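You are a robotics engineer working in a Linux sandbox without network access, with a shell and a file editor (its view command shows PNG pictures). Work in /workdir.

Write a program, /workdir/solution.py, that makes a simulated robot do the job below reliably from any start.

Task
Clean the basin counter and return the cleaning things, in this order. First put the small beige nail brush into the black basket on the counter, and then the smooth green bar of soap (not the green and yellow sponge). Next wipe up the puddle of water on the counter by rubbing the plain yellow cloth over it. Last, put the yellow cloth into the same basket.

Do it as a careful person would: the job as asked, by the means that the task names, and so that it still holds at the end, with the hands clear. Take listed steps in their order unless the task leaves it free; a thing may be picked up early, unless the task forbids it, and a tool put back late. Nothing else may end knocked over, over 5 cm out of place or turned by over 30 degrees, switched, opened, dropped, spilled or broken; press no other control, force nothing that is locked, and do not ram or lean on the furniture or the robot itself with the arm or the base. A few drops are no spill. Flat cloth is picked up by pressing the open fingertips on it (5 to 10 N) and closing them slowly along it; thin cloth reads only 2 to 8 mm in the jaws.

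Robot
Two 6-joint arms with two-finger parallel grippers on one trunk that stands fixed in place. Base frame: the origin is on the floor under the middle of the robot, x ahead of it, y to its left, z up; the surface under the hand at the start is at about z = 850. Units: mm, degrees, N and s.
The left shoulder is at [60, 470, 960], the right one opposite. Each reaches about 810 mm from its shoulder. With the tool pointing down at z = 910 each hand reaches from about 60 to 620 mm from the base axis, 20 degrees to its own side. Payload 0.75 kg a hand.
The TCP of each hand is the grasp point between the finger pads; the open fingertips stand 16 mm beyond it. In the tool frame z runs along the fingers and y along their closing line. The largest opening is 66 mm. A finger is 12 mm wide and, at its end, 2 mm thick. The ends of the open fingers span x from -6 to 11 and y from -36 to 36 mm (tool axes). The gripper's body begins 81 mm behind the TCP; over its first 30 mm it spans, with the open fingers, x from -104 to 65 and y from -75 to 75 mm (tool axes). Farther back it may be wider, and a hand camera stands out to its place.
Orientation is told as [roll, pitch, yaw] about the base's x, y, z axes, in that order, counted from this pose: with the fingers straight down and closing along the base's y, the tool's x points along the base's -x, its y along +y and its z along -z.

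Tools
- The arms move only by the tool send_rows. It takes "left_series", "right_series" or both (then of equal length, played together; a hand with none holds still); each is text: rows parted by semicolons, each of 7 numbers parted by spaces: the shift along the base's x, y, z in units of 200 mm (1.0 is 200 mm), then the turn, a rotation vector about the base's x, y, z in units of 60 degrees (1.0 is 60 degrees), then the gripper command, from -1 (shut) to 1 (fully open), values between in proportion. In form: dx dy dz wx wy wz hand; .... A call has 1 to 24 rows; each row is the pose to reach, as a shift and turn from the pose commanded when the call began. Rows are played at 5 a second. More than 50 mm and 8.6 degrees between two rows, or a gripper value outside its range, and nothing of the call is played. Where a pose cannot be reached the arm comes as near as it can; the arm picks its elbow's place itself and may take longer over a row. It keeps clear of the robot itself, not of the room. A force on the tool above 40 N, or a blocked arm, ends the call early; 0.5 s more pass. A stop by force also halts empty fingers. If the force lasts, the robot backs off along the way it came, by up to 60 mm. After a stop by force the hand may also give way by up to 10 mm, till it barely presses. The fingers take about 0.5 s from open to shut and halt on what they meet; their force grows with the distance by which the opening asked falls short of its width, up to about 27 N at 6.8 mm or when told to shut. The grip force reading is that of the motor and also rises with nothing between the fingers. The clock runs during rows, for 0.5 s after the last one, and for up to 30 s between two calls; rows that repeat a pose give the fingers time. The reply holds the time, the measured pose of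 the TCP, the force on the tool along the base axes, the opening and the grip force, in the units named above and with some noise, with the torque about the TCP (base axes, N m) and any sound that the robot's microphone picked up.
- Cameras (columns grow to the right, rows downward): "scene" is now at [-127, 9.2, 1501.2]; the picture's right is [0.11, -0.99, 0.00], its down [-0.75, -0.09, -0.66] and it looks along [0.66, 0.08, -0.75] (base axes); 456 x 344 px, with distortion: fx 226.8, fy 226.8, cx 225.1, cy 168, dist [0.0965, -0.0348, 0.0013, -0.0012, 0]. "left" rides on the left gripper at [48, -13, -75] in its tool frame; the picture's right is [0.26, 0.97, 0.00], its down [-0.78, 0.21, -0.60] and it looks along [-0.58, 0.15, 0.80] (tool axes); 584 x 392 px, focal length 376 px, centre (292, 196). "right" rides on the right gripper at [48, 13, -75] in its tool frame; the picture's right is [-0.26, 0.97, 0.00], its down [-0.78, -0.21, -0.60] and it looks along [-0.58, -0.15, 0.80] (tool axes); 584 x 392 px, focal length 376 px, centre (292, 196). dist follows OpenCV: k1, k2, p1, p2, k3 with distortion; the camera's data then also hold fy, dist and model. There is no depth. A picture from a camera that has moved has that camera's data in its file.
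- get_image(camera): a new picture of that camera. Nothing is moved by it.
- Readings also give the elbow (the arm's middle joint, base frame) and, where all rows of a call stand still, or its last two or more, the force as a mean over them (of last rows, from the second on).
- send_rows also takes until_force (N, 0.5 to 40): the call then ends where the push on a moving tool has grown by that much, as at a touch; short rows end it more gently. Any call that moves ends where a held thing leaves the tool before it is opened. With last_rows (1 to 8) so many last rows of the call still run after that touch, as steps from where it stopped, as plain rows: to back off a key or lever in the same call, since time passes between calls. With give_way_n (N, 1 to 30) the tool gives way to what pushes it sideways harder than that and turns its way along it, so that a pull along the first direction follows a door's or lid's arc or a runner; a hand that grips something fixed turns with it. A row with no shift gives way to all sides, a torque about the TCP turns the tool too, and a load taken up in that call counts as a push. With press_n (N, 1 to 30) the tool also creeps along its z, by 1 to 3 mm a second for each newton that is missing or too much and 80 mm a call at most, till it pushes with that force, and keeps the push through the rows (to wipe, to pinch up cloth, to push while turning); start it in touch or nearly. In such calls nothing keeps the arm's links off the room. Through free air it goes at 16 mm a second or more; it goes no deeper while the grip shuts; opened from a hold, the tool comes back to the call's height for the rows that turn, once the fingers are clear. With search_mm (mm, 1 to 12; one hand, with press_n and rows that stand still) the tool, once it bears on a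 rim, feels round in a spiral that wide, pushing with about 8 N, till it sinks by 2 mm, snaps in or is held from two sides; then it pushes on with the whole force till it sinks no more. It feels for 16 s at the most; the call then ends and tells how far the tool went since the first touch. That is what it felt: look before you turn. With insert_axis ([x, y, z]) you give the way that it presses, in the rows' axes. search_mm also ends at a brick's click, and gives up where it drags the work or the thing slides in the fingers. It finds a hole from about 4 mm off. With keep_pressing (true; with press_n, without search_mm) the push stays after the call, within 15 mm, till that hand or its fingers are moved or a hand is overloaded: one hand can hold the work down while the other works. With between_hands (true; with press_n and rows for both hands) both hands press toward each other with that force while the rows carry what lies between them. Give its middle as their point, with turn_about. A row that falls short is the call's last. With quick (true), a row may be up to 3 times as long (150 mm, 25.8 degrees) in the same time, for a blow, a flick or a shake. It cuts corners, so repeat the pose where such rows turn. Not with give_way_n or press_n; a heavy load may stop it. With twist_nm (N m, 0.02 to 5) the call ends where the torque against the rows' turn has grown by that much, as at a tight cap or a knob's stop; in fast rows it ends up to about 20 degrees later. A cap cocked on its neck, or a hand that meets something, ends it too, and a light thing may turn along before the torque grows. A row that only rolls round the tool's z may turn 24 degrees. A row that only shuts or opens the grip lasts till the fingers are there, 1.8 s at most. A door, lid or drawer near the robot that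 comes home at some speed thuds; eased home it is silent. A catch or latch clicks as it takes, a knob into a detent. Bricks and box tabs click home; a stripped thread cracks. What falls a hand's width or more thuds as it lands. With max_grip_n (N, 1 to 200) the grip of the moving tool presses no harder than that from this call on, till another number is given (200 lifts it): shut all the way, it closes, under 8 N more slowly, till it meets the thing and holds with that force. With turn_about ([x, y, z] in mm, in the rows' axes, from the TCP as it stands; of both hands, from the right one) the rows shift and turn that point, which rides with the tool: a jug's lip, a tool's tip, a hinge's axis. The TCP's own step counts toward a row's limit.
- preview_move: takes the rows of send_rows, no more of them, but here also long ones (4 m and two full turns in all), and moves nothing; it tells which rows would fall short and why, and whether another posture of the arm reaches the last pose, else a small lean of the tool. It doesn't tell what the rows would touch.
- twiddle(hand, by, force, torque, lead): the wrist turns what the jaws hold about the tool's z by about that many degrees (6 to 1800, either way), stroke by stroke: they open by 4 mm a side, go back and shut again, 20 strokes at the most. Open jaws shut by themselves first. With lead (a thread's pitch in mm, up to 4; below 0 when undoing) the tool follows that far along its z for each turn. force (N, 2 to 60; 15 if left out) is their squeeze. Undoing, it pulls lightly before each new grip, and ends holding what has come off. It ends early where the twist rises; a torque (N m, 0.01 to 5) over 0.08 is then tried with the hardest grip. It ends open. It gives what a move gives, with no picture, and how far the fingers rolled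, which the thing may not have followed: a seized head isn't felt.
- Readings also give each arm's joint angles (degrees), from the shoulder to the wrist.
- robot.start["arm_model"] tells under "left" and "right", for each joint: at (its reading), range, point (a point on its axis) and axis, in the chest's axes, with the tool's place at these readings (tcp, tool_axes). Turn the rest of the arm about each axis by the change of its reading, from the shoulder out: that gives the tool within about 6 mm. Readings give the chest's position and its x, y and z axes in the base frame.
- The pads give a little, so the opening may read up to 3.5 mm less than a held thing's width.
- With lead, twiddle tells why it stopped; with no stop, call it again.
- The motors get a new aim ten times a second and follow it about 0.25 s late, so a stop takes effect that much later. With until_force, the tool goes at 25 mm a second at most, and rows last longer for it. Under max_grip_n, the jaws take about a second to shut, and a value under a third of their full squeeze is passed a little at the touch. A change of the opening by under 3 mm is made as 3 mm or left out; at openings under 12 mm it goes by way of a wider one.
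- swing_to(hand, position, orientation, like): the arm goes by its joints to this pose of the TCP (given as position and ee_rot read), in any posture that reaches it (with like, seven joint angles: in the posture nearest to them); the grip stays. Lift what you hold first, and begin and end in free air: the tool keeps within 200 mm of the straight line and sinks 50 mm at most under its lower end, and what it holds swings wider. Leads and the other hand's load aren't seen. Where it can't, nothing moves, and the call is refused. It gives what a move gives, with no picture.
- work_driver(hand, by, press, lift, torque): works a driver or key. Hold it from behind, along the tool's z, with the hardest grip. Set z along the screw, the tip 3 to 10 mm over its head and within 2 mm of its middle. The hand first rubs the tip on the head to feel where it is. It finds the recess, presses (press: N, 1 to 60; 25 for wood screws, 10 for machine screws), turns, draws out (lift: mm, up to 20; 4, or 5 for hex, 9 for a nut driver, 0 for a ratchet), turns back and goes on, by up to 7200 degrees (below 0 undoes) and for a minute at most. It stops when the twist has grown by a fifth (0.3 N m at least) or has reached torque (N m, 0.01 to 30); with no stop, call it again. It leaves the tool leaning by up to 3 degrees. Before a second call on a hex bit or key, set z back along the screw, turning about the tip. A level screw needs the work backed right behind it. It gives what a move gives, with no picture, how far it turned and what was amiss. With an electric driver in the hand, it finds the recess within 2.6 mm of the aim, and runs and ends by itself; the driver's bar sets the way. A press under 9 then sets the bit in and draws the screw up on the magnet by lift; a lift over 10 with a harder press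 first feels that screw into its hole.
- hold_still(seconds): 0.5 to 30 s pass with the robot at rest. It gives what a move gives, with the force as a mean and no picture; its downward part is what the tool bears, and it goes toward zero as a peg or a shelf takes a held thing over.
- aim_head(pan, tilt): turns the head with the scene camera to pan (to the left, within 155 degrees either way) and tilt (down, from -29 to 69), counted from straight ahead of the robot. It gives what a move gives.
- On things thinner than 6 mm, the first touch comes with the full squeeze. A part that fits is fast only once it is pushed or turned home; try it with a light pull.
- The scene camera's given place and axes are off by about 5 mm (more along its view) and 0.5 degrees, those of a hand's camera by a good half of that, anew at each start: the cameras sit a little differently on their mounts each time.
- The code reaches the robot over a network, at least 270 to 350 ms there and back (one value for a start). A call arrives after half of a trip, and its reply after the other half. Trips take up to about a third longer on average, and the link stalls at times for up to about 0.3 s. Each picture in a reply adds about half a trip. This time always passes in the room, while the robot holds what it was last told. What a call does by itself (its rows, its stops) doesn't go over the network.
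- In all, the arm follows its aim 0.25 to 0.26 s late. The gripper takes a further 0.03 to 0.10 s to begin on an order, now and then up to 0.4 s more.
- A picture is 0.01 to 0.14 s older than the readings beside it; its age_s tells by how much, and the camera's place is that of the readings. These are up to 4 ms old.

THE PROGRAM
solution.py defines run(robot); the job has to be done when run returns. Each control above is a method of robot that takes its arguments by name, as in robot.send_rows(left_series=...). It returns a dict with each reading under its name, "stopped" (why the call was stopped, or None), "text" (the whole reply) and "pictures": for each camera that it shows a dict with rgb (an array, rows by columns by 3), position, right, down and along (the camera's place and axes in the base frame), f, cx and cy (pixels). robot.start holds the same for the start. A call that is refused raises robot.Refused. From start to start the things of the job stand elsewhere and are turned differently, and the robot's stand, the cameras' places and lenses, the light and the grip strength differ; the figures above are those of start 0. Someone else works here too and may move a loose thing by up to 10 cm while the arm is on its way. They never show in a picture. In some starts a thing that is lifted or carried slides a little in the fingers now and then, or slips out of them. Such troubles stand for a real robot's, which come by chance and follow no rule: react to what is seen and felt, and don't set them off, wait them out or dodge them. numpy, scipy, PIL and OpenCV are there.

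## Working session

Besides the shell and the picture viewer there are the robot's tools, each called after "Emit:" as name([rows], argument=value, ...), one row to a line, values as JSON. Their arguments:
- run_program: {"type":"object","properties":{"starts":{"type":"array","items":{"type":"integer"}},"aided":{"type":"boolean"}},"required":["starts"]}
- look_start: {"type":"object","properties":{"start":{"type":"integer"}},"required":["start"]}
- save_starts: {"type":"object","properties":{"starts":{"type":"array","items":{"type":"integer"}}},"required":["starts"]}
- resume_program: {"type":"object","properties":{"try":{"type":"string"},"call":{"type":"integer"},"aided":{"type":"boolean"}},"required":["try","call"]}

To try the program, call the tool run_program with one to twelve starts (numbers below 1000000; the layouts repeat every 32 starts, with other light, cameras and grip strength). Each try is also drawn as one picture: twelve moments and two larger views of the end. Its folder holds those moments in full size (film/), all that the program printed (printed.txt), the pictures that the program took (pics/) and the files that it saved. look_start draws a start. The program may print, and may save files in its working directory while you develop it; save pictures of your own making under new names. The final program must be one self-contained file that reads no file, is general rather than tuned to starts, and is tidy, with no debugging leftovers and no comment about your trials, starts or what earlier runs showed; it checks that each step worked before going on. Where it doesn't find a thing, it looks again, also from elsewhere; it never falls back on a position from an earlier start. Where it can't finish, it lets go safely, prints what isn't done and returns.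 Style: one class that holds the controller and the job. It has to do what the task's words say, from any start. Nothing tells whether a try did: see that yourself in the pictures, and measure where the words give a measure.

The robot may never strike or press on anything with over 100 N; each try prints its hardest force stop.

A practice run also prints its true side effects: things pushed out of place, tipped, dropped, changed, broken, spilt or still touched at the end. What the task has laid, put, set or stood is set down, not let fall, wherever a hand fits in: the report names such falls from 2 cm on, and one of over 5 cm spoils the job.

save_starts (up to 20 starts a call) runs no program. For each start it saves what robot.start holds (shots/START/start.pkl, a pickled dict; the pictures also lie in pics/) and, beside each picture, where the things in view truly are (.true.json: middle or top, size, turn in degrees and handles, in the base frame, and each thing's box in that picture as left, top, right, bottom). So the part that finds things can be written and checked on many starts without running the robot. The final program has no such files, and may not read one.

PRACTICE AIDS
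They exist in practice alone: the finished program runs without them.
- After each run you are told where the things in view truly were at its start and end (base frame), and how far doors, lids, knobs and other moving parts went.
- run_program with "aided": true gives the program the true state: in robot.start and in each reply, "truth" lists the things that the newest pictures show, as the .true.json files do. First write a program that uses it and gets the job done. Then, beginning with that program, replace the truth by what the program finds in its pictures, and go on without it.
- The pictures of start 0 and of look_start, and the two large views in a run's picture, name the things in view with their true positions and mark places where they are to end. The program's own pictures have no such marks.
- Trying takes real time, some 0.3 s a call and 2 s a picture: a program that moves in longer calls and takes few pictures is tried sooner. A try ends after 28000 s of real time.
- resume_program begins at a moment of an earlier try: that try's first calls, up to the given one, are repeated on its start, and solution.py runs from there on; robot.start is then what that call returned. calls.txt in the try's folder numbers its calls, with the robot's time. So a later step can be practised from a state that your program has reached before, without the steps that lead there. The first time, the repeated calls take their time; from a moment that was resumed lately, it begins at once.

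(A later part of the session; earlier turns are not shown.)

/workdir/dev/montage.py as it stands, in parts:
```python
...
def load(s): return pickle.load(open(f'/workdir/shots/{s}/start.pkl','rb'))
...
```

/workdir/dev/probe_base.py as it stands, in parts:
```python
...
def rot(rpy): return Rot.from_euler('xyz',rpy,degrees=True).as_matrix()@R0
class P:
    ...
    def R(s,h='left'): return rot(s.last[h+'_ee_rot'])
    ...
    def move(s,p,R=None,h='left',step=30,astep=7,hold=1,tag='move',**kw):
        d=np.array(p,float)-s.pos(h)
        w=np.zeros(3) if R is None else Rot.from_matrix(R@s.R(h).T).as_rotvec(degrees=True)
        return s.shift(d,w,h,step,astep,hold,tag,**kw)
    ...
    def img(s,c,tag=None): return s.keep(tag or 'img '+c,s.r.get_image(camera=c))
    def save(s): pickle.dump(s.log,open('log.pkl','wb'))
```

View /workdir/dev/m1.png

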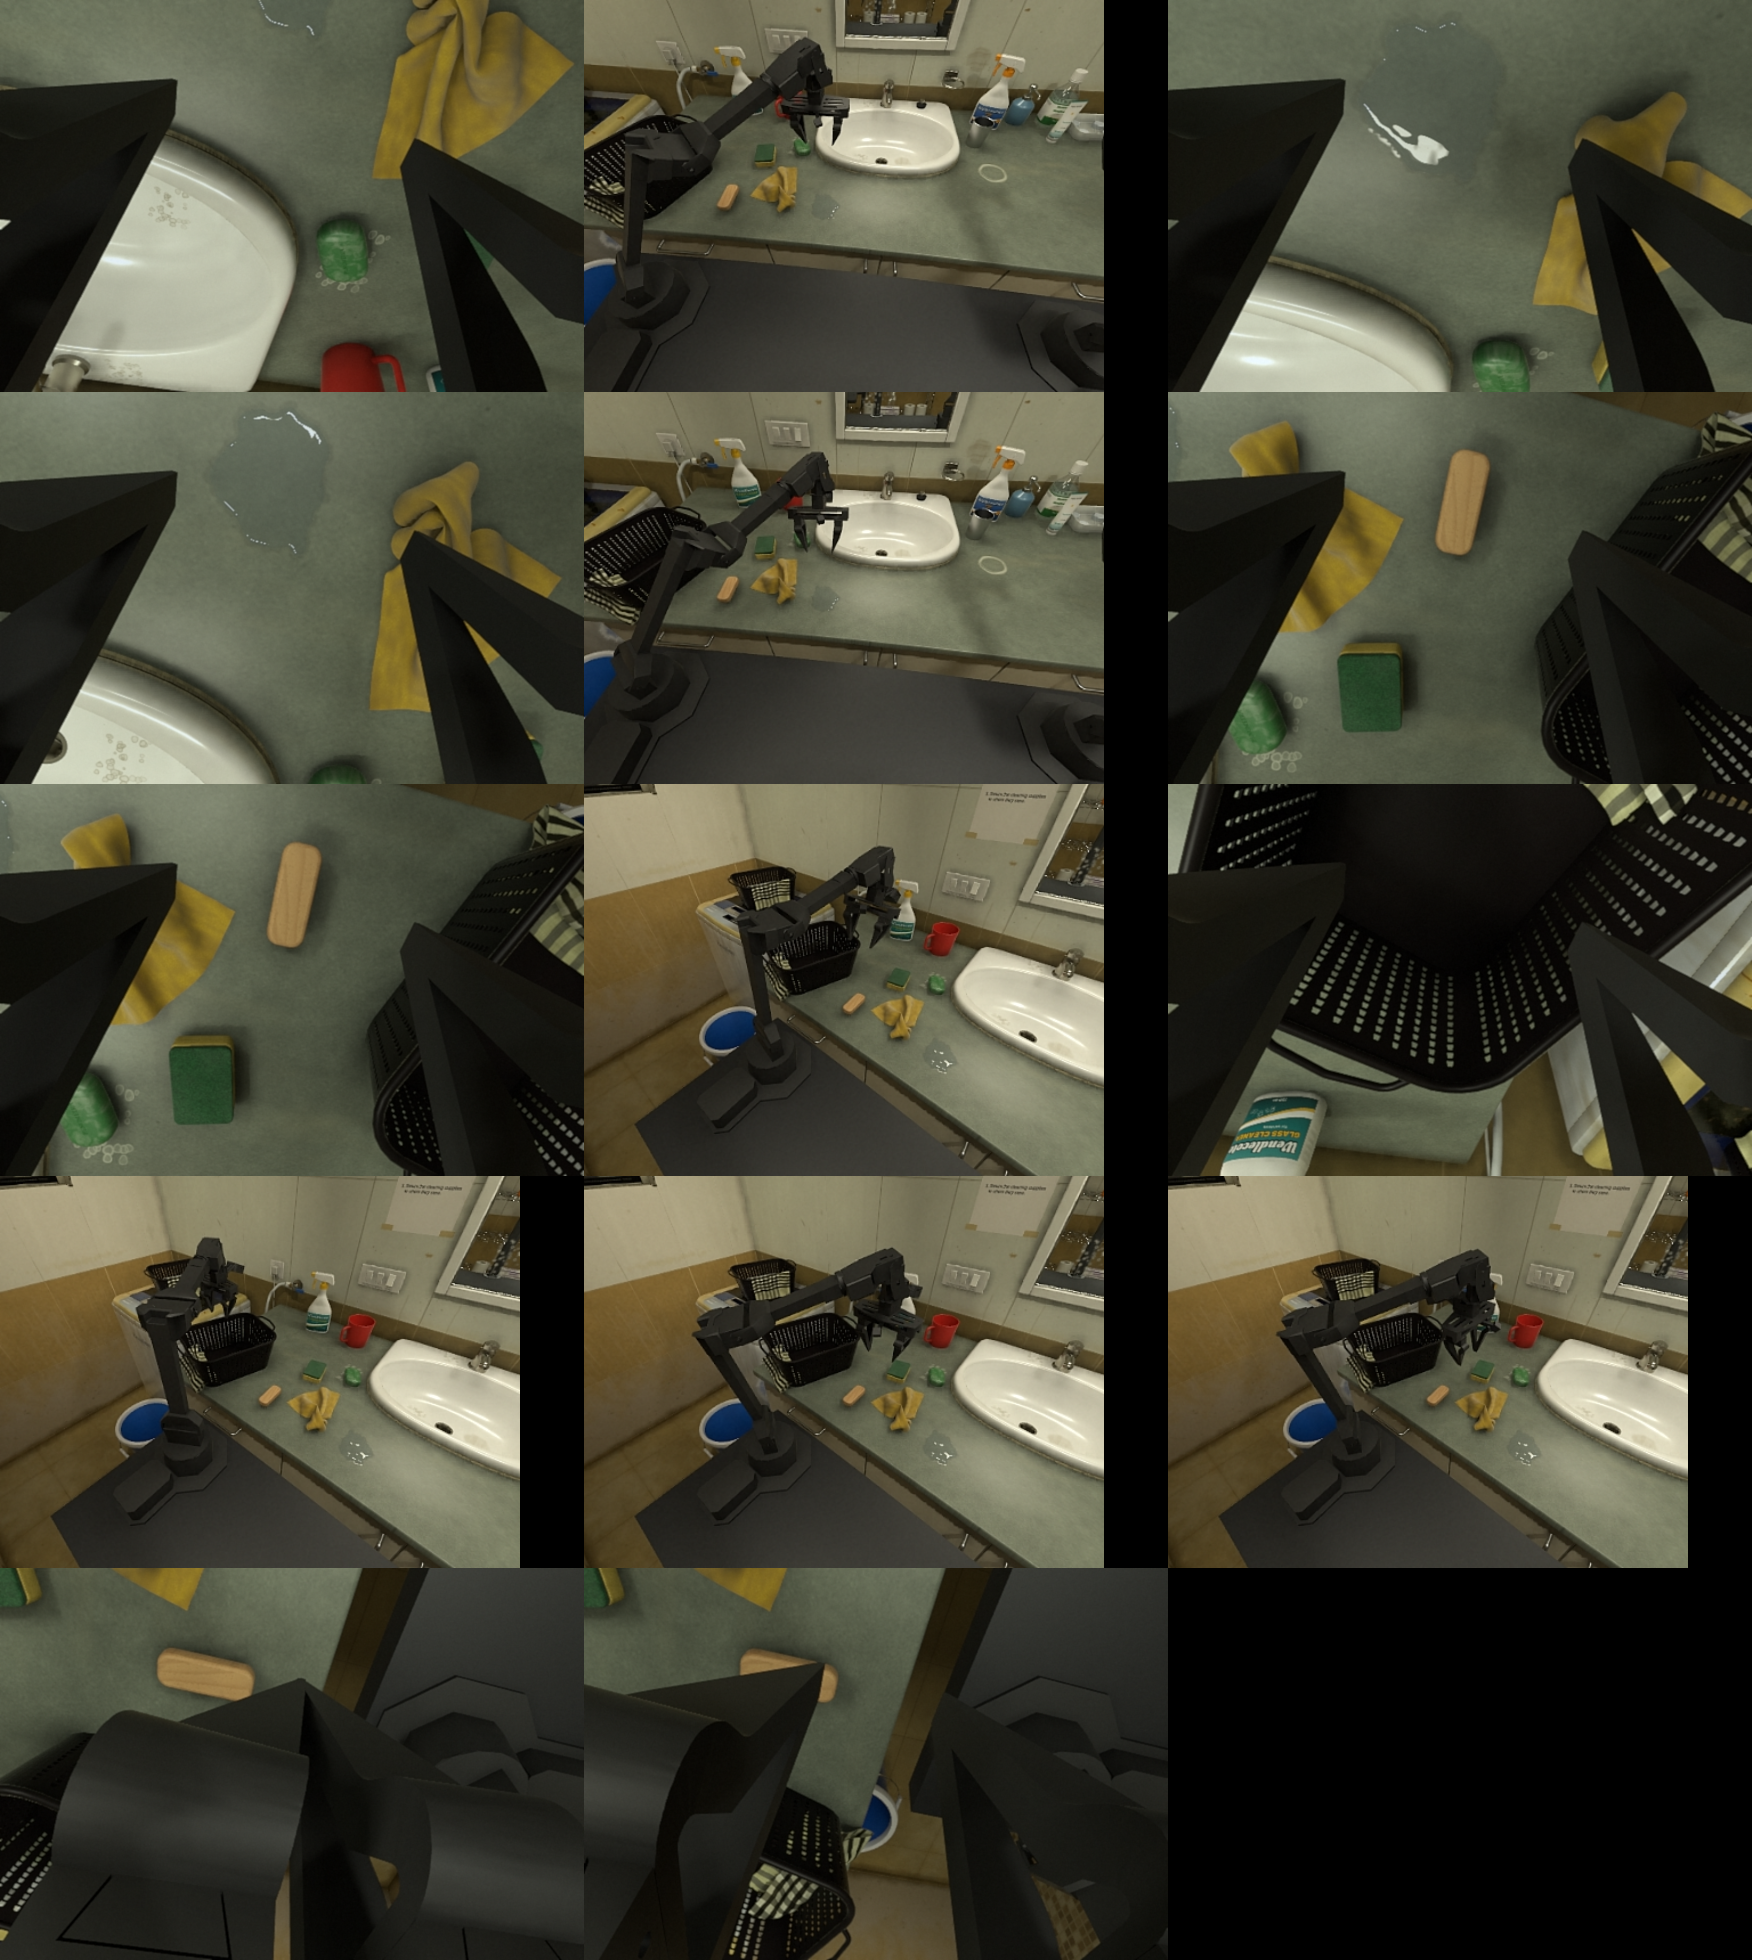

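```bash
cd /workdir; python3 - <<'E'
import pickle
L=pickle.load(open('runs/003_start0/log.pkl','rb'))
for i in (7,12):
    r=L[i][1]; print([l for l in r['text'].split('\n') if not l.startswith(('right','chest'))])
print([k for k in L[12][1]])
print([t['name'] for t in L[19][1]['truth']])
for t in L[19][1]['truth']: print(t)
E
cat runs/003_start0/pics/002_left.json
```

```text
['clock: 9.4', 'left_position: [399.8, 130.8, 1049.2]', 'left_ee_rot: [-1.0, 23.0, 0.5]', 'left_wrist_force: [-23.8, 17.3, -12.0]', 'left_ft_torque: [-0.19, -0.31, 0.15]', 'left_gripper_width: 66.0', 'left_finger_force: 0.2', 'left_joint angles: [38.7, 44.7, 0.0, 25.5, 18.8, 125.9, 48.4]', 'left_elbow: [258.0, 311.8, 1132.1]', 'left hand out of reach, approached as far as the arm can: row 5 (row 5: joint 5 at its end (1 is at the shoulder); short by 23.0 mm and 6.0 degrees)', "left joints allow a turn about the tool's z of: [220.0, -120.0]", 'head pan, tilt: [6.6, 48.7]']
['clock: 15.2', 'left_position: [357.3, 397.8, 1145.8]', 'left_ee_rot: [-0.6, 20.7, -0.2]', 'left_wrist_force: [16.6, -4.8, 8.6]', 'left_ft_torque: [-0.14, -0.31, 0.03]', 'left_gripper_width: 66.0', 'left_finger_force: 0.0', 'left_joint angles: [10.8, 5.0, 0.0, 69.7, 5.3, 125.5, 13.0]', 'left_elbow: [144.0, 453.9, 1254.0]', 'left hand out of reach, approached as far as the arm can: row 1 (row 1: joint 5 at its end (1 is at the shoulder); short by 28.0 mm and 1.0 degrees)', "left joints allow a turn about the tool's z of: [180.0, -160.0]", 'head pan, tilt: [6.6, 48.7]']
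['stopped', 'text', 'clock', 'left_position', 'left_ee_rot', 'left_wrist_force', 'left_ft_torque', 'left_gripper_width', 'left_finger_force', 'left_joint angles', 'left_elbow', 'left hand out of reach, approached as far as the arm can', 'right_position', 'right_ee_rot', 'right_wrist_force', 'right_ft_torque', 'right_gripper_width', 'right_finger_force', 'right_joint angles', 'right_elbow', "left joints allow a turn about the tool's z of", 'chest position', 'chest axes', 'head pan, tilt', 'truth', 'pictures']
['nail brush', 'cleaning basket', 'bar of soap', 'yellow duster', 'cleaning basket', 'sponge']
{'name': 'nail brush', 'centre': [363.0, 419.0, 867.0], 'size': [95.0, 36.0, 34.0], 'yaw': -179.0, 'tilt': 0, 'foot_top_z': [850.0, 884.0]}
{'name': 'cleaning basket', 'top': [423.0, 671.0, 854.0], 'size': [250.0, 180.0], 'yaw': -20.0}
{'name': 'bar of soap', 'centre': [643.0, 248.0, 865.0], 'size': [87.0, 57.0, 30.0], 'yaw': -154.0, 'tilt': 0, 'foot_top_z': [850.0, 880.0]}
{'name': 'yellow duster', 'centre': [417.0, 268.0, 865.0], 'corners': [[478.0, 338.0, 851.0], [392.0, 368.0, 852.0], [357.0, 217.0, 869.0], [545.0, 247.0, 852.0]], 'top_z': 899.0, 'own_corners': [[361.0, 261.0, 851.0], [428.0, 270.0, 851.0], [545.0, 247.0, 852.0], [392.0, 368.0, 852.0]], 'lies_open': 0.42}
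{'name': 'cleaning basket', 'centre': [423.0, 671.0, 923.0], 'size': [383.0, 262.0, 146.0], 'yaw': -20.0, 'tilt': 0, 'foot_top_z': [850.0, 996.0], 'handles': [[249.0, 736.0, 992.0], [597.0, 606.0, 992.0]]}
{'name': 'sponge', 'centre': [580.0, 370.0, 866.0], 'corners': [[618.0, 409.0, 853.0], [530.0, 390.0, 853.0], [542.0, 331.0, 853.0], [630.0, 350.0, 879.0]], 'top_z': 882.0}
{"position": [351.2, 119.5, 1169.0], "right": [-0.2553, 0.9669, 0.0051], "down": [0.7778, 0.2022, 0.5951], "along": [0.5743, 0.156, -0.8036], "f": 376.0, "cx": 292.0, "cy": 196.0, "age_s": 0.1}
```

```bash
cd /workdir; cat dev/probe_base.py > solution.py; cat >> solution.py <<'E'
def run(robot):
    p=P(robot)
    try:
        poses=[([300,330,1120],[0,0,0]),([300,330,1040],[0,0,0]),([260,250,1040],[0,0,0]),([340,250,1040],[0,0,0]),([420,250,1040],[0,0,0]),([420,330,1040],[0,0,0]),
         ([500,330,1020],[0,0,0]),([500,280,980],[0,0,0]),([560,280,980],[0,-15,0]),([480,300,1050],[0,0,40]),([480,300,1050],[0,0,80]),([480,300,1050],[0,0,0]),([480,300,1050],[0,0,-40]),([480,300,1050],[0,0,-80]),
         ([400,300,1050],[0,0,-40]),([350,300,1050],[0,20,0]),([350,300,1050],[0,-15,0]),([350,300,1050],[15,0,0]),([350,300,1050],[-15,0,0]),([300,380,1000],[0,0,0]),([250,380,1000],[0,0,0]),([300,200,1000],[0,0,0]),([300,330,1120],[0,0,0]),([300,330,1180],[0,0,0])]
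        for P_,e in poses:
            p.move(P_,rot(e)); p.img('left')
        p.img('scene')
    finally: p.save()
E
```

```text
(no output)
```

Emit:
run_program(starts=[0,32,64], aided=true)

```text
start 0: the program ran to its end; ended at 61 s after 49 calls; force stops 0; side effects: none; picture: runs/004_start0/film.png
truly, at the start (base frame, mm): nail brush middle [363.0, 419.0, 867.0], turned -179.0 degrees; bar of soap middle [643.0, 248.0, 865.0], turned -154.0 degrees; yellow duster middle [417.0, 268.0, 865.0], its own corners [[361.0, 261.0, 851.0], [428.0, 270.0, 851.0], [545.0, 247.0, 852.0], [392.0, 368.0, 852.0]], 42% lying open; cleaning basket middle [423.0, 671.0, 923.0], turned -20.0 degrees
truly, at the end (base frame, mm): nail brush middle [363.0, 419.0, 867.0], turned -179.0 degrees; bar of soap middle [643.0, 248.0, 865.0], turned -154.0 degrees; yellow duster middle [417.0, 268.0, 865.0], its own corners [[361.0, 261.0, 851.0], [428.0, 270.0, 851.0], [545.0, 247.0, 852.0], [392.0, 368.0, 852.0]], 42% lying open; cleaning basket middle [423.0, 671.0, 923.0], turned -20.0 degrees; sponge middle [580.0, 370.0, 866.0]
truly, parts that move: top left drawer slides from 0 (shut) to 420 (open) mm: 0 at the start, 0 to 0 on the way, 0 at the end; glass spray trigger turns from 0 (shut) to 20 (open) degrees: -0 at the start, -0 to -0 on the way, -0 at the end; fan switch turns from 8 (shut) to -8 (open) degrees: 8 at the start, 8 to 8 on the way, 8 at the end; mirror light switch turns from 8 (shut) to -8 (open) degrees: -8 at the start, -8 to -8 on the way, -8 at the end
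.9, 1034.5] [0.5, 1.2, -0.1] F [17.0, -7.5, 6.5] w 66.0 0.0 [21.5, 7.0, 0.0, 86.1, 0.0, 88.2, 21.3] None []
move 14.8 [494.7, 331.6, 1024.8] [-0.4, -0.9, 0.1] F [-19.7, 5.9, -8.8] w 66.0 0.0 [17.6, 18.8, 0.0, 71.2, 0.1, 89.1, 17.6] None []
move 17.0 [499.4, 282.7, 978.6] [0.2, 0.4, 0.0] F [-18.4, 8.3, -5.0] w 66.0 0.0 [23.1, 24.9, 0.0, 70.5, 0.0, 85.0, 23.0] None []
move 19.2 [560.0, 277.5, 978.7] [-0.1, -14.8, -0.4] F [-20.3, 7.6, -4.1] w 66.0 0.1 [23.1, 27.1, 0.0, 68.3, -5.9, 71.0, 23.9] None []
move 22.1 [485.9, 298.6, 1038.0] [2.2, -0.6, 40.0] F [0.3, -0.9, -7.2] w 66.0 0.0 [22.6, 21.6, 0.0, 64.5, -1.5, 95.6, 62.4] None []
move 24.9 [481.7, 300.4, 1053.4] [-0.1, -1.5, 80.0] F [6.6, -2.7, -2.3] w 66.0 0.1 [22.6, 19.6, 0.0, 64.5, -1.4, 96.1, 102.4] None []
move 28.9 [477.0, 299.6, 1056.2] [-1.6, 1.7, 0.6] F [-7.2, 1.7, -5.5] w 66.0 0.1 [21.3, 19.4, 0.0, 64.4, 2.2, 97.3, 22.1] None []
move 31.7 [481.1, 300.8, 1056.0] [-1.2, -0.4, -39.9] F [9.1, -3.6, 8.9] w 66.0 0.0 [21.3, 19.4, 0.0, 64.4, 1.3, 96.3, -18.4] None []
move 34.5 [480.0, 300.4, 1047.6] [-0.6, -0.1, -80.0] F [13.0, -4.8, 9.0] w 66.0 0.1 [21.8, 19.4, 0.0, 66.1, 0.4, 95.1, -58.2] None []
move 37.2 [401.7, 299.1, 1046.7] [0.3, 1.4, -40.5] F [16.9, -7.5, 6.3] w 66.0 0.0 [26.9, 5.2, 0.0, 86.1, -0.6, 90.0, -13.6] None []
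move 40.2 [347.7, 300.5, 1059.1] [0.8, 17.9, -0.2] F [-3.2, 0.6, -0.7] w 66.0 0.0 [26.3, 5.8, 0.0, 84.8, 7.3, 105.9, 26.9] None []
move 42.8 [351.1, 299.1, 1044.8] [0.4, -13.4, 0.2] F [12.8, -7.4, 6.4] w 66.0 0.1 [35.1, -11.1, 0.0, 106.2, -8.3, 74.3, 36.8] None []
move 45.0 [346.4, 302.0, 1052.7] [14.7, -0.9, -0.1] F [-12.3, 10.1, -9.3] w 66.0 0.0 [37.7, -0.3, 0.0, 93.0, -12.2, 95.5, 37.3] None []
move 47.5 [354.1, 298.2, 1046.3] [-14.1, 0.6, 0.1] F [13.7, -7.5, 6.3] w 66.0 0.1 [22.6, -7.2, 0.0, 101.9, 13.4, 80.6, 21.1] None []
move 49.9 [298.2, 379.9, 1002.8] [-0.8, 0.1, -0.4] F [11.4, -5.3, 5.2] w 66.0 0.1 [20.0, -18.7, 0.0, 120.3, 0.9, 78.2, 19.4] None []
move 51.9 [252.1, 379.3, 1002.9] [-0.3, -0.7, 0.3] F [12.0, -3.9, 4.9] w 66.0 0.1 [25.3, -27.5, 0.0, 127.3, 0.0, 79.5, 25.5] None []
move 54.9 [295.8, 204.3, 997.3] [0.4, -0.2, -0.1] F [-7.8, 11.5, -6.9] w 66.0 0.1 [48.6, 0.6, 0.0, 101.4, -0.4, 78.2, 48.6] None []
move 57.7 [303.6, 324.8, 1113.0] [0.8, 1.1, 0.1] F [-0.7, -0.5, -10.7] w 66.0 0.0 [30.8, -12.7, 0.0, 93.7, -0.1, 100.4, 30.8] None []
move 59.8 [298.8, 332.9, 1189.3] [-1.0, -1.2, -0.3] F [-11.0, 5.0, -15.2] w 66.0 0.1 [29.7, -11.9, 0.0, 77.7, 0.3, 112.7, 29.5] None []

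start 32: the program ran to its end; ended at 59 s after 49 calls; force stops 0; side effects: none; picture: runs/004_start32/film.png
truly, at the start (base frame, mm): nail brush middle [363.0, 419.0, 867.0], turned -179.0 degrees; bar of soap middle [643.0, 248.0, 865.0], turned -154.0 degrees; yellow duster middle [417.0, 268.0, 865.0], its own corners [[361.0, 261.0, 851.0], [428.0, 270.0, 851.0], [545.0, 247.0, 852.0], [392.0, 368.0, 852.0]], 42% lying open; cleaning basket middle [423.0, 671.0, 923.0], turned -20.0 degrees; sponge middle [580.0, 370.0, 866.0]
truly, at the end (base frame, mm): nail brush middle [363.0, 419.0, 867.0], turned -179.0 degrees; bar of soap middle [643.0, 248.0, 865.0], turned -154.0 degrees; yellow duster middle [417.0, 268.0, 865.0], its own corners [[361.0, 261.0, 851.0], [428.0, 270.0, 851.0], [545.0, 247.0, 852.0], [392.0, 368.0, 852.0]], 42% lying open; cleaning basket middle [423.0, 671.0, 923.0], turned -20.0 degrees; sponge middle [580.0, 370.0, 866.0]
truly, parts that move: top left drawer slides from 0 (shut) to 420 (open) mm: 0 at the start, 0 to 0 on the way, 0 at the end; fan switch turns from 8 (shut) to -8 (open) degrees: 8 at the start, 8 to 8 on the way, 8 at the end; mirror light switch turns from 8 (shut) to -8 (open) degrees: -8 at the start, -8 to -8 on the way, -8 at the end
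7, 1032.0] [0.3, 1.2, 0.1] F [18.2, -7.9, 5.4] w 65.9 0.0 [21.2, 7.3, 0.0, 86.2, 0.1, 87.8, 21.2] None []
move 14.0 [495.5, 333.6, 1026.5] [-0.3, -0.9, -0.1] F [-17.8, 3.9, -6.3] w 65.9 0.0 [17.4, 18.8, 0.0, 70.9, 0.0, 89.4, 17.2] None []
move 16.1 [499.7, 281.9, 979.6] [0.0, 0.0, 0.1] F [-20.1, 8.7, -5.5] w 65.9 0.1 [23.2, 24.7, 0.0, 70.7, 0.0, 84.6, 23.2] None []
move 18.2 [559.0, 278.6, 978.4] [0.0, -14.6, -0.4] F [-16.0, 7.0, -2.6] w 65.9 0.0 [23.1, 27.0, 0.0, 68.4, -5.8, 71.2, 23.9] None []
move 21.1 [484.2, 297.6, 1036.7] [2.3, -0.2, 39.9] F [-1.5, -0.4, -9.1] w 65.9 0.1 [22.6, 21.5, 0.0, 64.8, -1.2, 95.6, 62.4] None []
move 23.8 [481.7, 300.3, 1051.4] [0.3, -1.8, 80.4] F [6.6, -2.3, -3.0] w 65.9 0.1 [22.6, 20.0, 0.0, 64.4, -1.7, 96.3, 102.8] None []
move 27.7 [477.9, 300.5, 1058.7] [-2.2, 1.9, 0.5] F [-12.6, 3.0, -10.6] w 65.9 0.1 [20.9, 19.6, 0.0, 63.7, 2.8, 97.8, 21.7] None []
move 30.4 [481.2, 299.6, 1056.3] [-0.9, -0.2, -40.2] F [11.6, -4.2, 8.9] w 65.9 0.0 [21.6, 19.5, 0.0, 64.1, 1.0, 96.4, -18.5] None []
move 33.1 [481.1, 300.4, 1046.5] [-0.7, -0.4, -79.8] F [13.6, -5.5, 7.6] w 65.9 0.1 [21.6, 19.5, 0.0, 66.0, 0.7, 94.9, -58.1] None []
move 35.8 [400.2, 298.8, 1046.6] [0.1, 1.2, -40.6] F [17.5, -7.5, 6.3] w 65.9 0.2 [26.9, 4.9, 0.0, 86.5, -0.4, 89.8, -13.8] None []
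move 38.7 [347.0, 299.8, 1060.1] [1.2, 18.2, 0.0] F [-5.2, 2.1, -1.3] w 65.9 0.0 [26.5, 6.0, 0.0, 84.4, 7.2, 106.4, 27.3] None []
move 41.2 [351.9, 300.1, 1044.4] [0.6, -13.5, 0.1] F [12.3, -8.3, 6.2] w 65.9 0.2 [35.0, -11.1, 0.0, 106.2, -8.5, 74.2, 36.7] None []
move 43.2 [347.5, 302.1, 1053.6] [14.4, -0.9, -0.2] F [-11.6, 9.1, -8.2] w 65.9 0.0 [37.4, -0.3, 0.0, 92.8, -12.0, 95.5, 37.0] None []
move 45.7 [353.6, 298.0, 1046.1] [-14.4, 0.9, 0.2] F [13.2, -6.4, 7.3] w 65.9 0.1 [22.4, -7.2, 0.0, 102.0, 13.8, 80.6, 21.0] None []
move 48.0 [297.7, 378.7, 1003.6] [-0.9, -0.1, -0.2] F [10.8, -6.0, 5.7] w 65.9 0.1 [20.3, -18.9, 0.0, 120.4, 0.9, 78.1, 19.9] None []
move 50.0 [252.1, 382.4, 1000.7] [-0.1, -0.6, -0.1] F [11.5, -3.5, 3.9] w 65.9 0.2 [24.7, -27.6, 0.0, 127.7, -0.2, 79.3, 24.6] None []
move 52.9 [296.2, 202.1, 999.2] [0.5, -0.4, 0.1] F [-9.7, 11.8, -7.5] w 65.9 0.0 [49.0, 0.8, 0.0, 100.8, -0.6, 78.6, 49.1] None []
move 55.6 [302.6, 328.1, 1113.0] [0.8, 1.3, -0.3] F [-1.7, -0.6, -10.4] w 65.9 0.0 [30.4, -13.1, 0.0, 94.0, 0.0, 100.6, 30.1] None []
move 57.7 [298.3, 329.7, 1188.4] [-0.9, -1.1, 0.2] F [-10.2, 7.3, -15.2] w 65.9 0.1 [30.3, -11.7, 0.0, 77.7, 0.3, 112.6, 30.5] None []

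start 64: the program ran to its end; ended at 64 s after 49 calls; force stops 0; side effects: none; picture: runs/004_start64/film.png
truly, at the start (base frame, mm): nail brush middle [363.0, 419.0, 867.0], turned -179.0 degrees; bar of soap middle [643.0, 248.0, 865.0], turned -154.0 degrees; yellow duster middle [417.0, 268.0, 865.0], its own corners [[361.0, 261.0, 851.0], [428.0, 270.0, 851.0], [545.0, 247.0, 852.0], [392.0, 368.0, 852.0]], 42% lying open; cleaning basket middle [423.0, 671.0, 923.0], turned -20.0 degrees; sponge middle [580.0, 370.0, 866.0]
truly, at the end (base frame, mm): nail brush middle [363.0, 419.0, 867.0], turned -179.0 degrees; bar of soap middle [643.0, 248.0, 865.0], turned -154.0 degrees; yellow duster middle [417.0, 268.0, 865.0], its own corners [[361.0, 261.0, 851.0], [428.0, 270.0, 851.0], [545.0, 247.0, 852.0], [392.0, 368.0, 852.0]], 42% lying open; cleaning basket middle [423.0, 671.0, 923.0], turned -20.0 degrees; sponge middle [580.0, 370.0, 866.0]
truly, parts that move: top left drawer slides from 0 (shut) to 420 (open) mm: 0 at the start, 0 to 0 on the way, 0 at the end; fan switch turns from 8 (shut) to -8 (open) degrees: 8 at the start, 8 to 8 on the way, 8 at the end
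 1033.1] [0.3, 1.3, 0.1] F [16.8, -7.3, 7.1] w 66.0 0.1 [21.3, 7.1, 0.0, 86.2, 0.2, 88.0, 21.4] None []
move 15.7 [495.8, 330.7, 1026.4] [-0.5, -0.9, -0.3] F [-20.3, 5.8, -9.3] w 66.0 0.0 [17.7, 19.1, 0.0, 70.5, 0.2, 89.5, 17.3] None []
move 18.3 [499.4, 283.4, 980.5] [0.2, 0.2, -0.1] F [-15.6, 7.5, -3.5] w 66.0 0.0 [23.1, 24.8, 0.0, 70.4, -0.1, 85.1, 22.9] None []
move 20.6 [558.3, 278.9, 977.7] [0.2, -14.4, -0.2] F [-18.6, 9.2, -3.5] w 66.0 0.0 [23.1, 27.0, 0.0, 68.6, -6.1, 71.3, 24.2] None []
move 23.7 [485.9, 297.1, 1034.7] [2.2, -0.5, 39.8] F [-3.1, 0.5, -10.2] w 66.0 0.0 [22.7, 21.6, 0.0, 65.0, -1.4, 95.0, 62.3] None []
move 26.9 [481.4, 301.1, 1052.6] [-0.1, -1.8, 80.4] F [11.7, -3.7, 0.5] w 66.0 0.0 [22.6, 19.5, 0.0, 64.9, -1.7, 95.9, 102.8] None []
move 31.0 [476.7, 300.6, 1061.6] [-2.0, 1.7, 0.2] F [-14.4, 4.9, -8.9] w 66.0 0.1 [21.0, 19.3, 0.0, 63.4, 2.5, 98.2, 21.6] None []
move 33.8 [481.1, 301.0, 1055.4] [-0.9, -0.3, -39.7] F [4.4, -0.5, 6.4] w 66.0 0.0 [21.5, 19.3, 0.0, 64.6, 1.0, 96.1, -18.1] None []
move 36.8 [480.2, 298.7, 1048.5] [-0.5, -0.4, -80.3] F [6.9, -2.9, 5.5] w 66.0 0.2 [21.9, 19.3, 0.0, 65.9, 0.6, 94.9, -58.4] None []
move 39.6 [401.9, 300.8, 1042.6] [0.1, 1.7, -40.3] F [17.8, -7.6, 7.3] w 66.0 0.0 [26.6, 5.3, 0.0, 86.8, -0.5, 89.5, -13.8] None []
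move 42.6 [347.5, 298.7, 1059.1] [1.0, 18.0, -0.1] F [-5.7, 3.4, -1.6] w 66.0 0.1 [26.6, 6.0, 0.0, 84.6, 7.3, 106.0, 27.3] None []
move 45.3 [351.3, 300.1, 1045.7] [0.5, -13.6, 0.2] F [13.2, -7.4, 6.2] w 66.0 0.1 [35.1, -11.2, 0.0, 106.2, -8.6, 74.3, 36.9] None []
move 47.5 [346.7, 301.7, 1053.0] [14.3, -0.8, -0.1] F [-11.6, 10.7, -8.9] w 66.0 0.1 [37.5, -0.3, 0.0, 92.9, -11.8, 95.5, 37.2] None []
move 50.3 [353.9, 298.1, 1046.2] [-14.2, 0.9, 0.4] F [13.7, -7.0, 6.1] w 66.0 0.1 [22.5, -7.0, 0.0, 101.9, 13.6, 80.6, 21.2] None []
move 52.8 [298.7, 380.0, 1002.9] [-0.7, -0.1, -0.7] F [11.9, -4.2, 4.1] w 66.0 0.1 [20.2, -18.7, 0.0, 120.3, 0.6, 78.1, 19.3] None []
move 54.8 [251.4, 379.9, 1001.9] [-0.2, -0.5, 0.0] F [11.8, -4.1, 3.1] w 66.0 0.1 [25.2, -27.5, 0.0, 127.5, 0.0, 79.5, 25.2] None []
move 57.9 [296.2, 204.2, 999.1] [0.3, -0.3, 0.3] F [-10.2, 11.9, -6.5] w 66.0 0.0 [48.6, 0.4, 0.0, 101.2, -0.4, 78.4, 49.0] None []
move 60.7 [302.9, 324.6, 1113.7] [1.0, 1.3, -0.1] F [-2.2, -1.0, -10.6] w 66.0 0.0 [31.0, -12.6, 0.0, 93.4, -0.1, 100.9, 30.8] None []
move 63.1 [297.8, 332.6, 1187.5] [-1.1, -1.2, 0.0] F [-11.1, 5.0, -15.2] w 66.0 0.1 [29.7, -12.2, 0.0, 78.3, 0.4, 112.3, 29.9] None []
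```

```bash
cd /workdir; cat > dev/sfm.py <<'E'
import pickle,sys,cv2,numpy as np
from scipy.spatial.transform import Rotation as Rot
from scipy.optimize import least_squares
from scipy.sparse import lil_matrix
np.set_printoptions(precision=1,suppress=True,linewidth=200)
def views(path):
    L=pickle.load(open(path,'rb')); V=[]; last=None
    for t,r in L:
        if 'left_position' in r: last=r
        if 'left' in r.get('pictures',{}):
            p=r['pictures']['left']; V.append(dict(rgb=p['rgb'],C=np.array(p['position']),R=Rot.from_matrix(np.c_[p['right'],p['down'],p['along']]).as_matrix(),q=last['left_joint angles'],tcp=np.array(last['left_position']),e=last['left_ee_rot'],F=last['left_wrist_force']))
    return V,L
def fmask():
    m=np.full((392,584),255,np.uint8)
    cv2.fillPoly(m,[np.array([[0,80],[185,68],[187,120],[52,392],[0,392]]),np.array([[412,128],[584,215],[584,392],[440,392],[390,170]])],0)
    return m
def proj(C,R,X):
    Y=(X-C)@R; return Y[...,:2]/Y[...,2:]*376+[292,196]
def rays(R,uv): return np.c_[(uv-[292,196])/376,np.ones(len(uv))]@R.T
def rect(v,s=1.0):
    K=np.array([[376,0,291.5],[0,376,195.5],[0,0,1.]])
    A=np.array([[0,-s,800],[-s,0,650],[0,0,850.]])-np.c_[np.zeros((3,2)),v['C']]
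    H=K@v['R'].T@A
    g=cv2.cvtColor(v['rgb'],cv2.COLOR_RGB2GRAY).astype(np.float32)
    g=np.log(g+8)
    o=cv2.warpPerspective(g,H,(int(750/s),int(650/s)),flags=cv2.INTER_LINEAR|cv2.WARP_INVERSE_MAP,borderMode=cv2.BORDER_REPLICATE)
    m=cv2.warpPerspective(fmask(),H,(int(750/s),int(650/s)),flags=cv2.INTER_NEAREST|cv2.WARP_INVERSE_MAP)
    hp=cv2.GaussianBlur(o,(0,0),1.0/s)-cv2.GaussianBlur(o,(0,0),8/s)
    return np.clip(128+hp*1500,0,255).astype(np.uint8)*(m>0),m,H
if __name__=='__main__':
    ims=[]
    for s in (0,32,64):
        V,L=views(f'runs/004_start{s}/log.pkl')
        ims+=[rect(V[i])[0] for i in (2,6)]
    cv2.imwrite('dev/m1.png',np.vstack([np.hstack(ims[0::2]),np.hstack(ims[1::2])])[:,:])
E
python3 dev/sfm.py; python3 -c "
import cv2; i=cv2.imread('/workdir/dev/m1.png'); cv2.imwrite('/workdir/dev/m1.png',cv2.resize(i,None,fx=.75,fy=.75,interpolation=cv2.INTER_AREA))"
```

```text
(no output)
```

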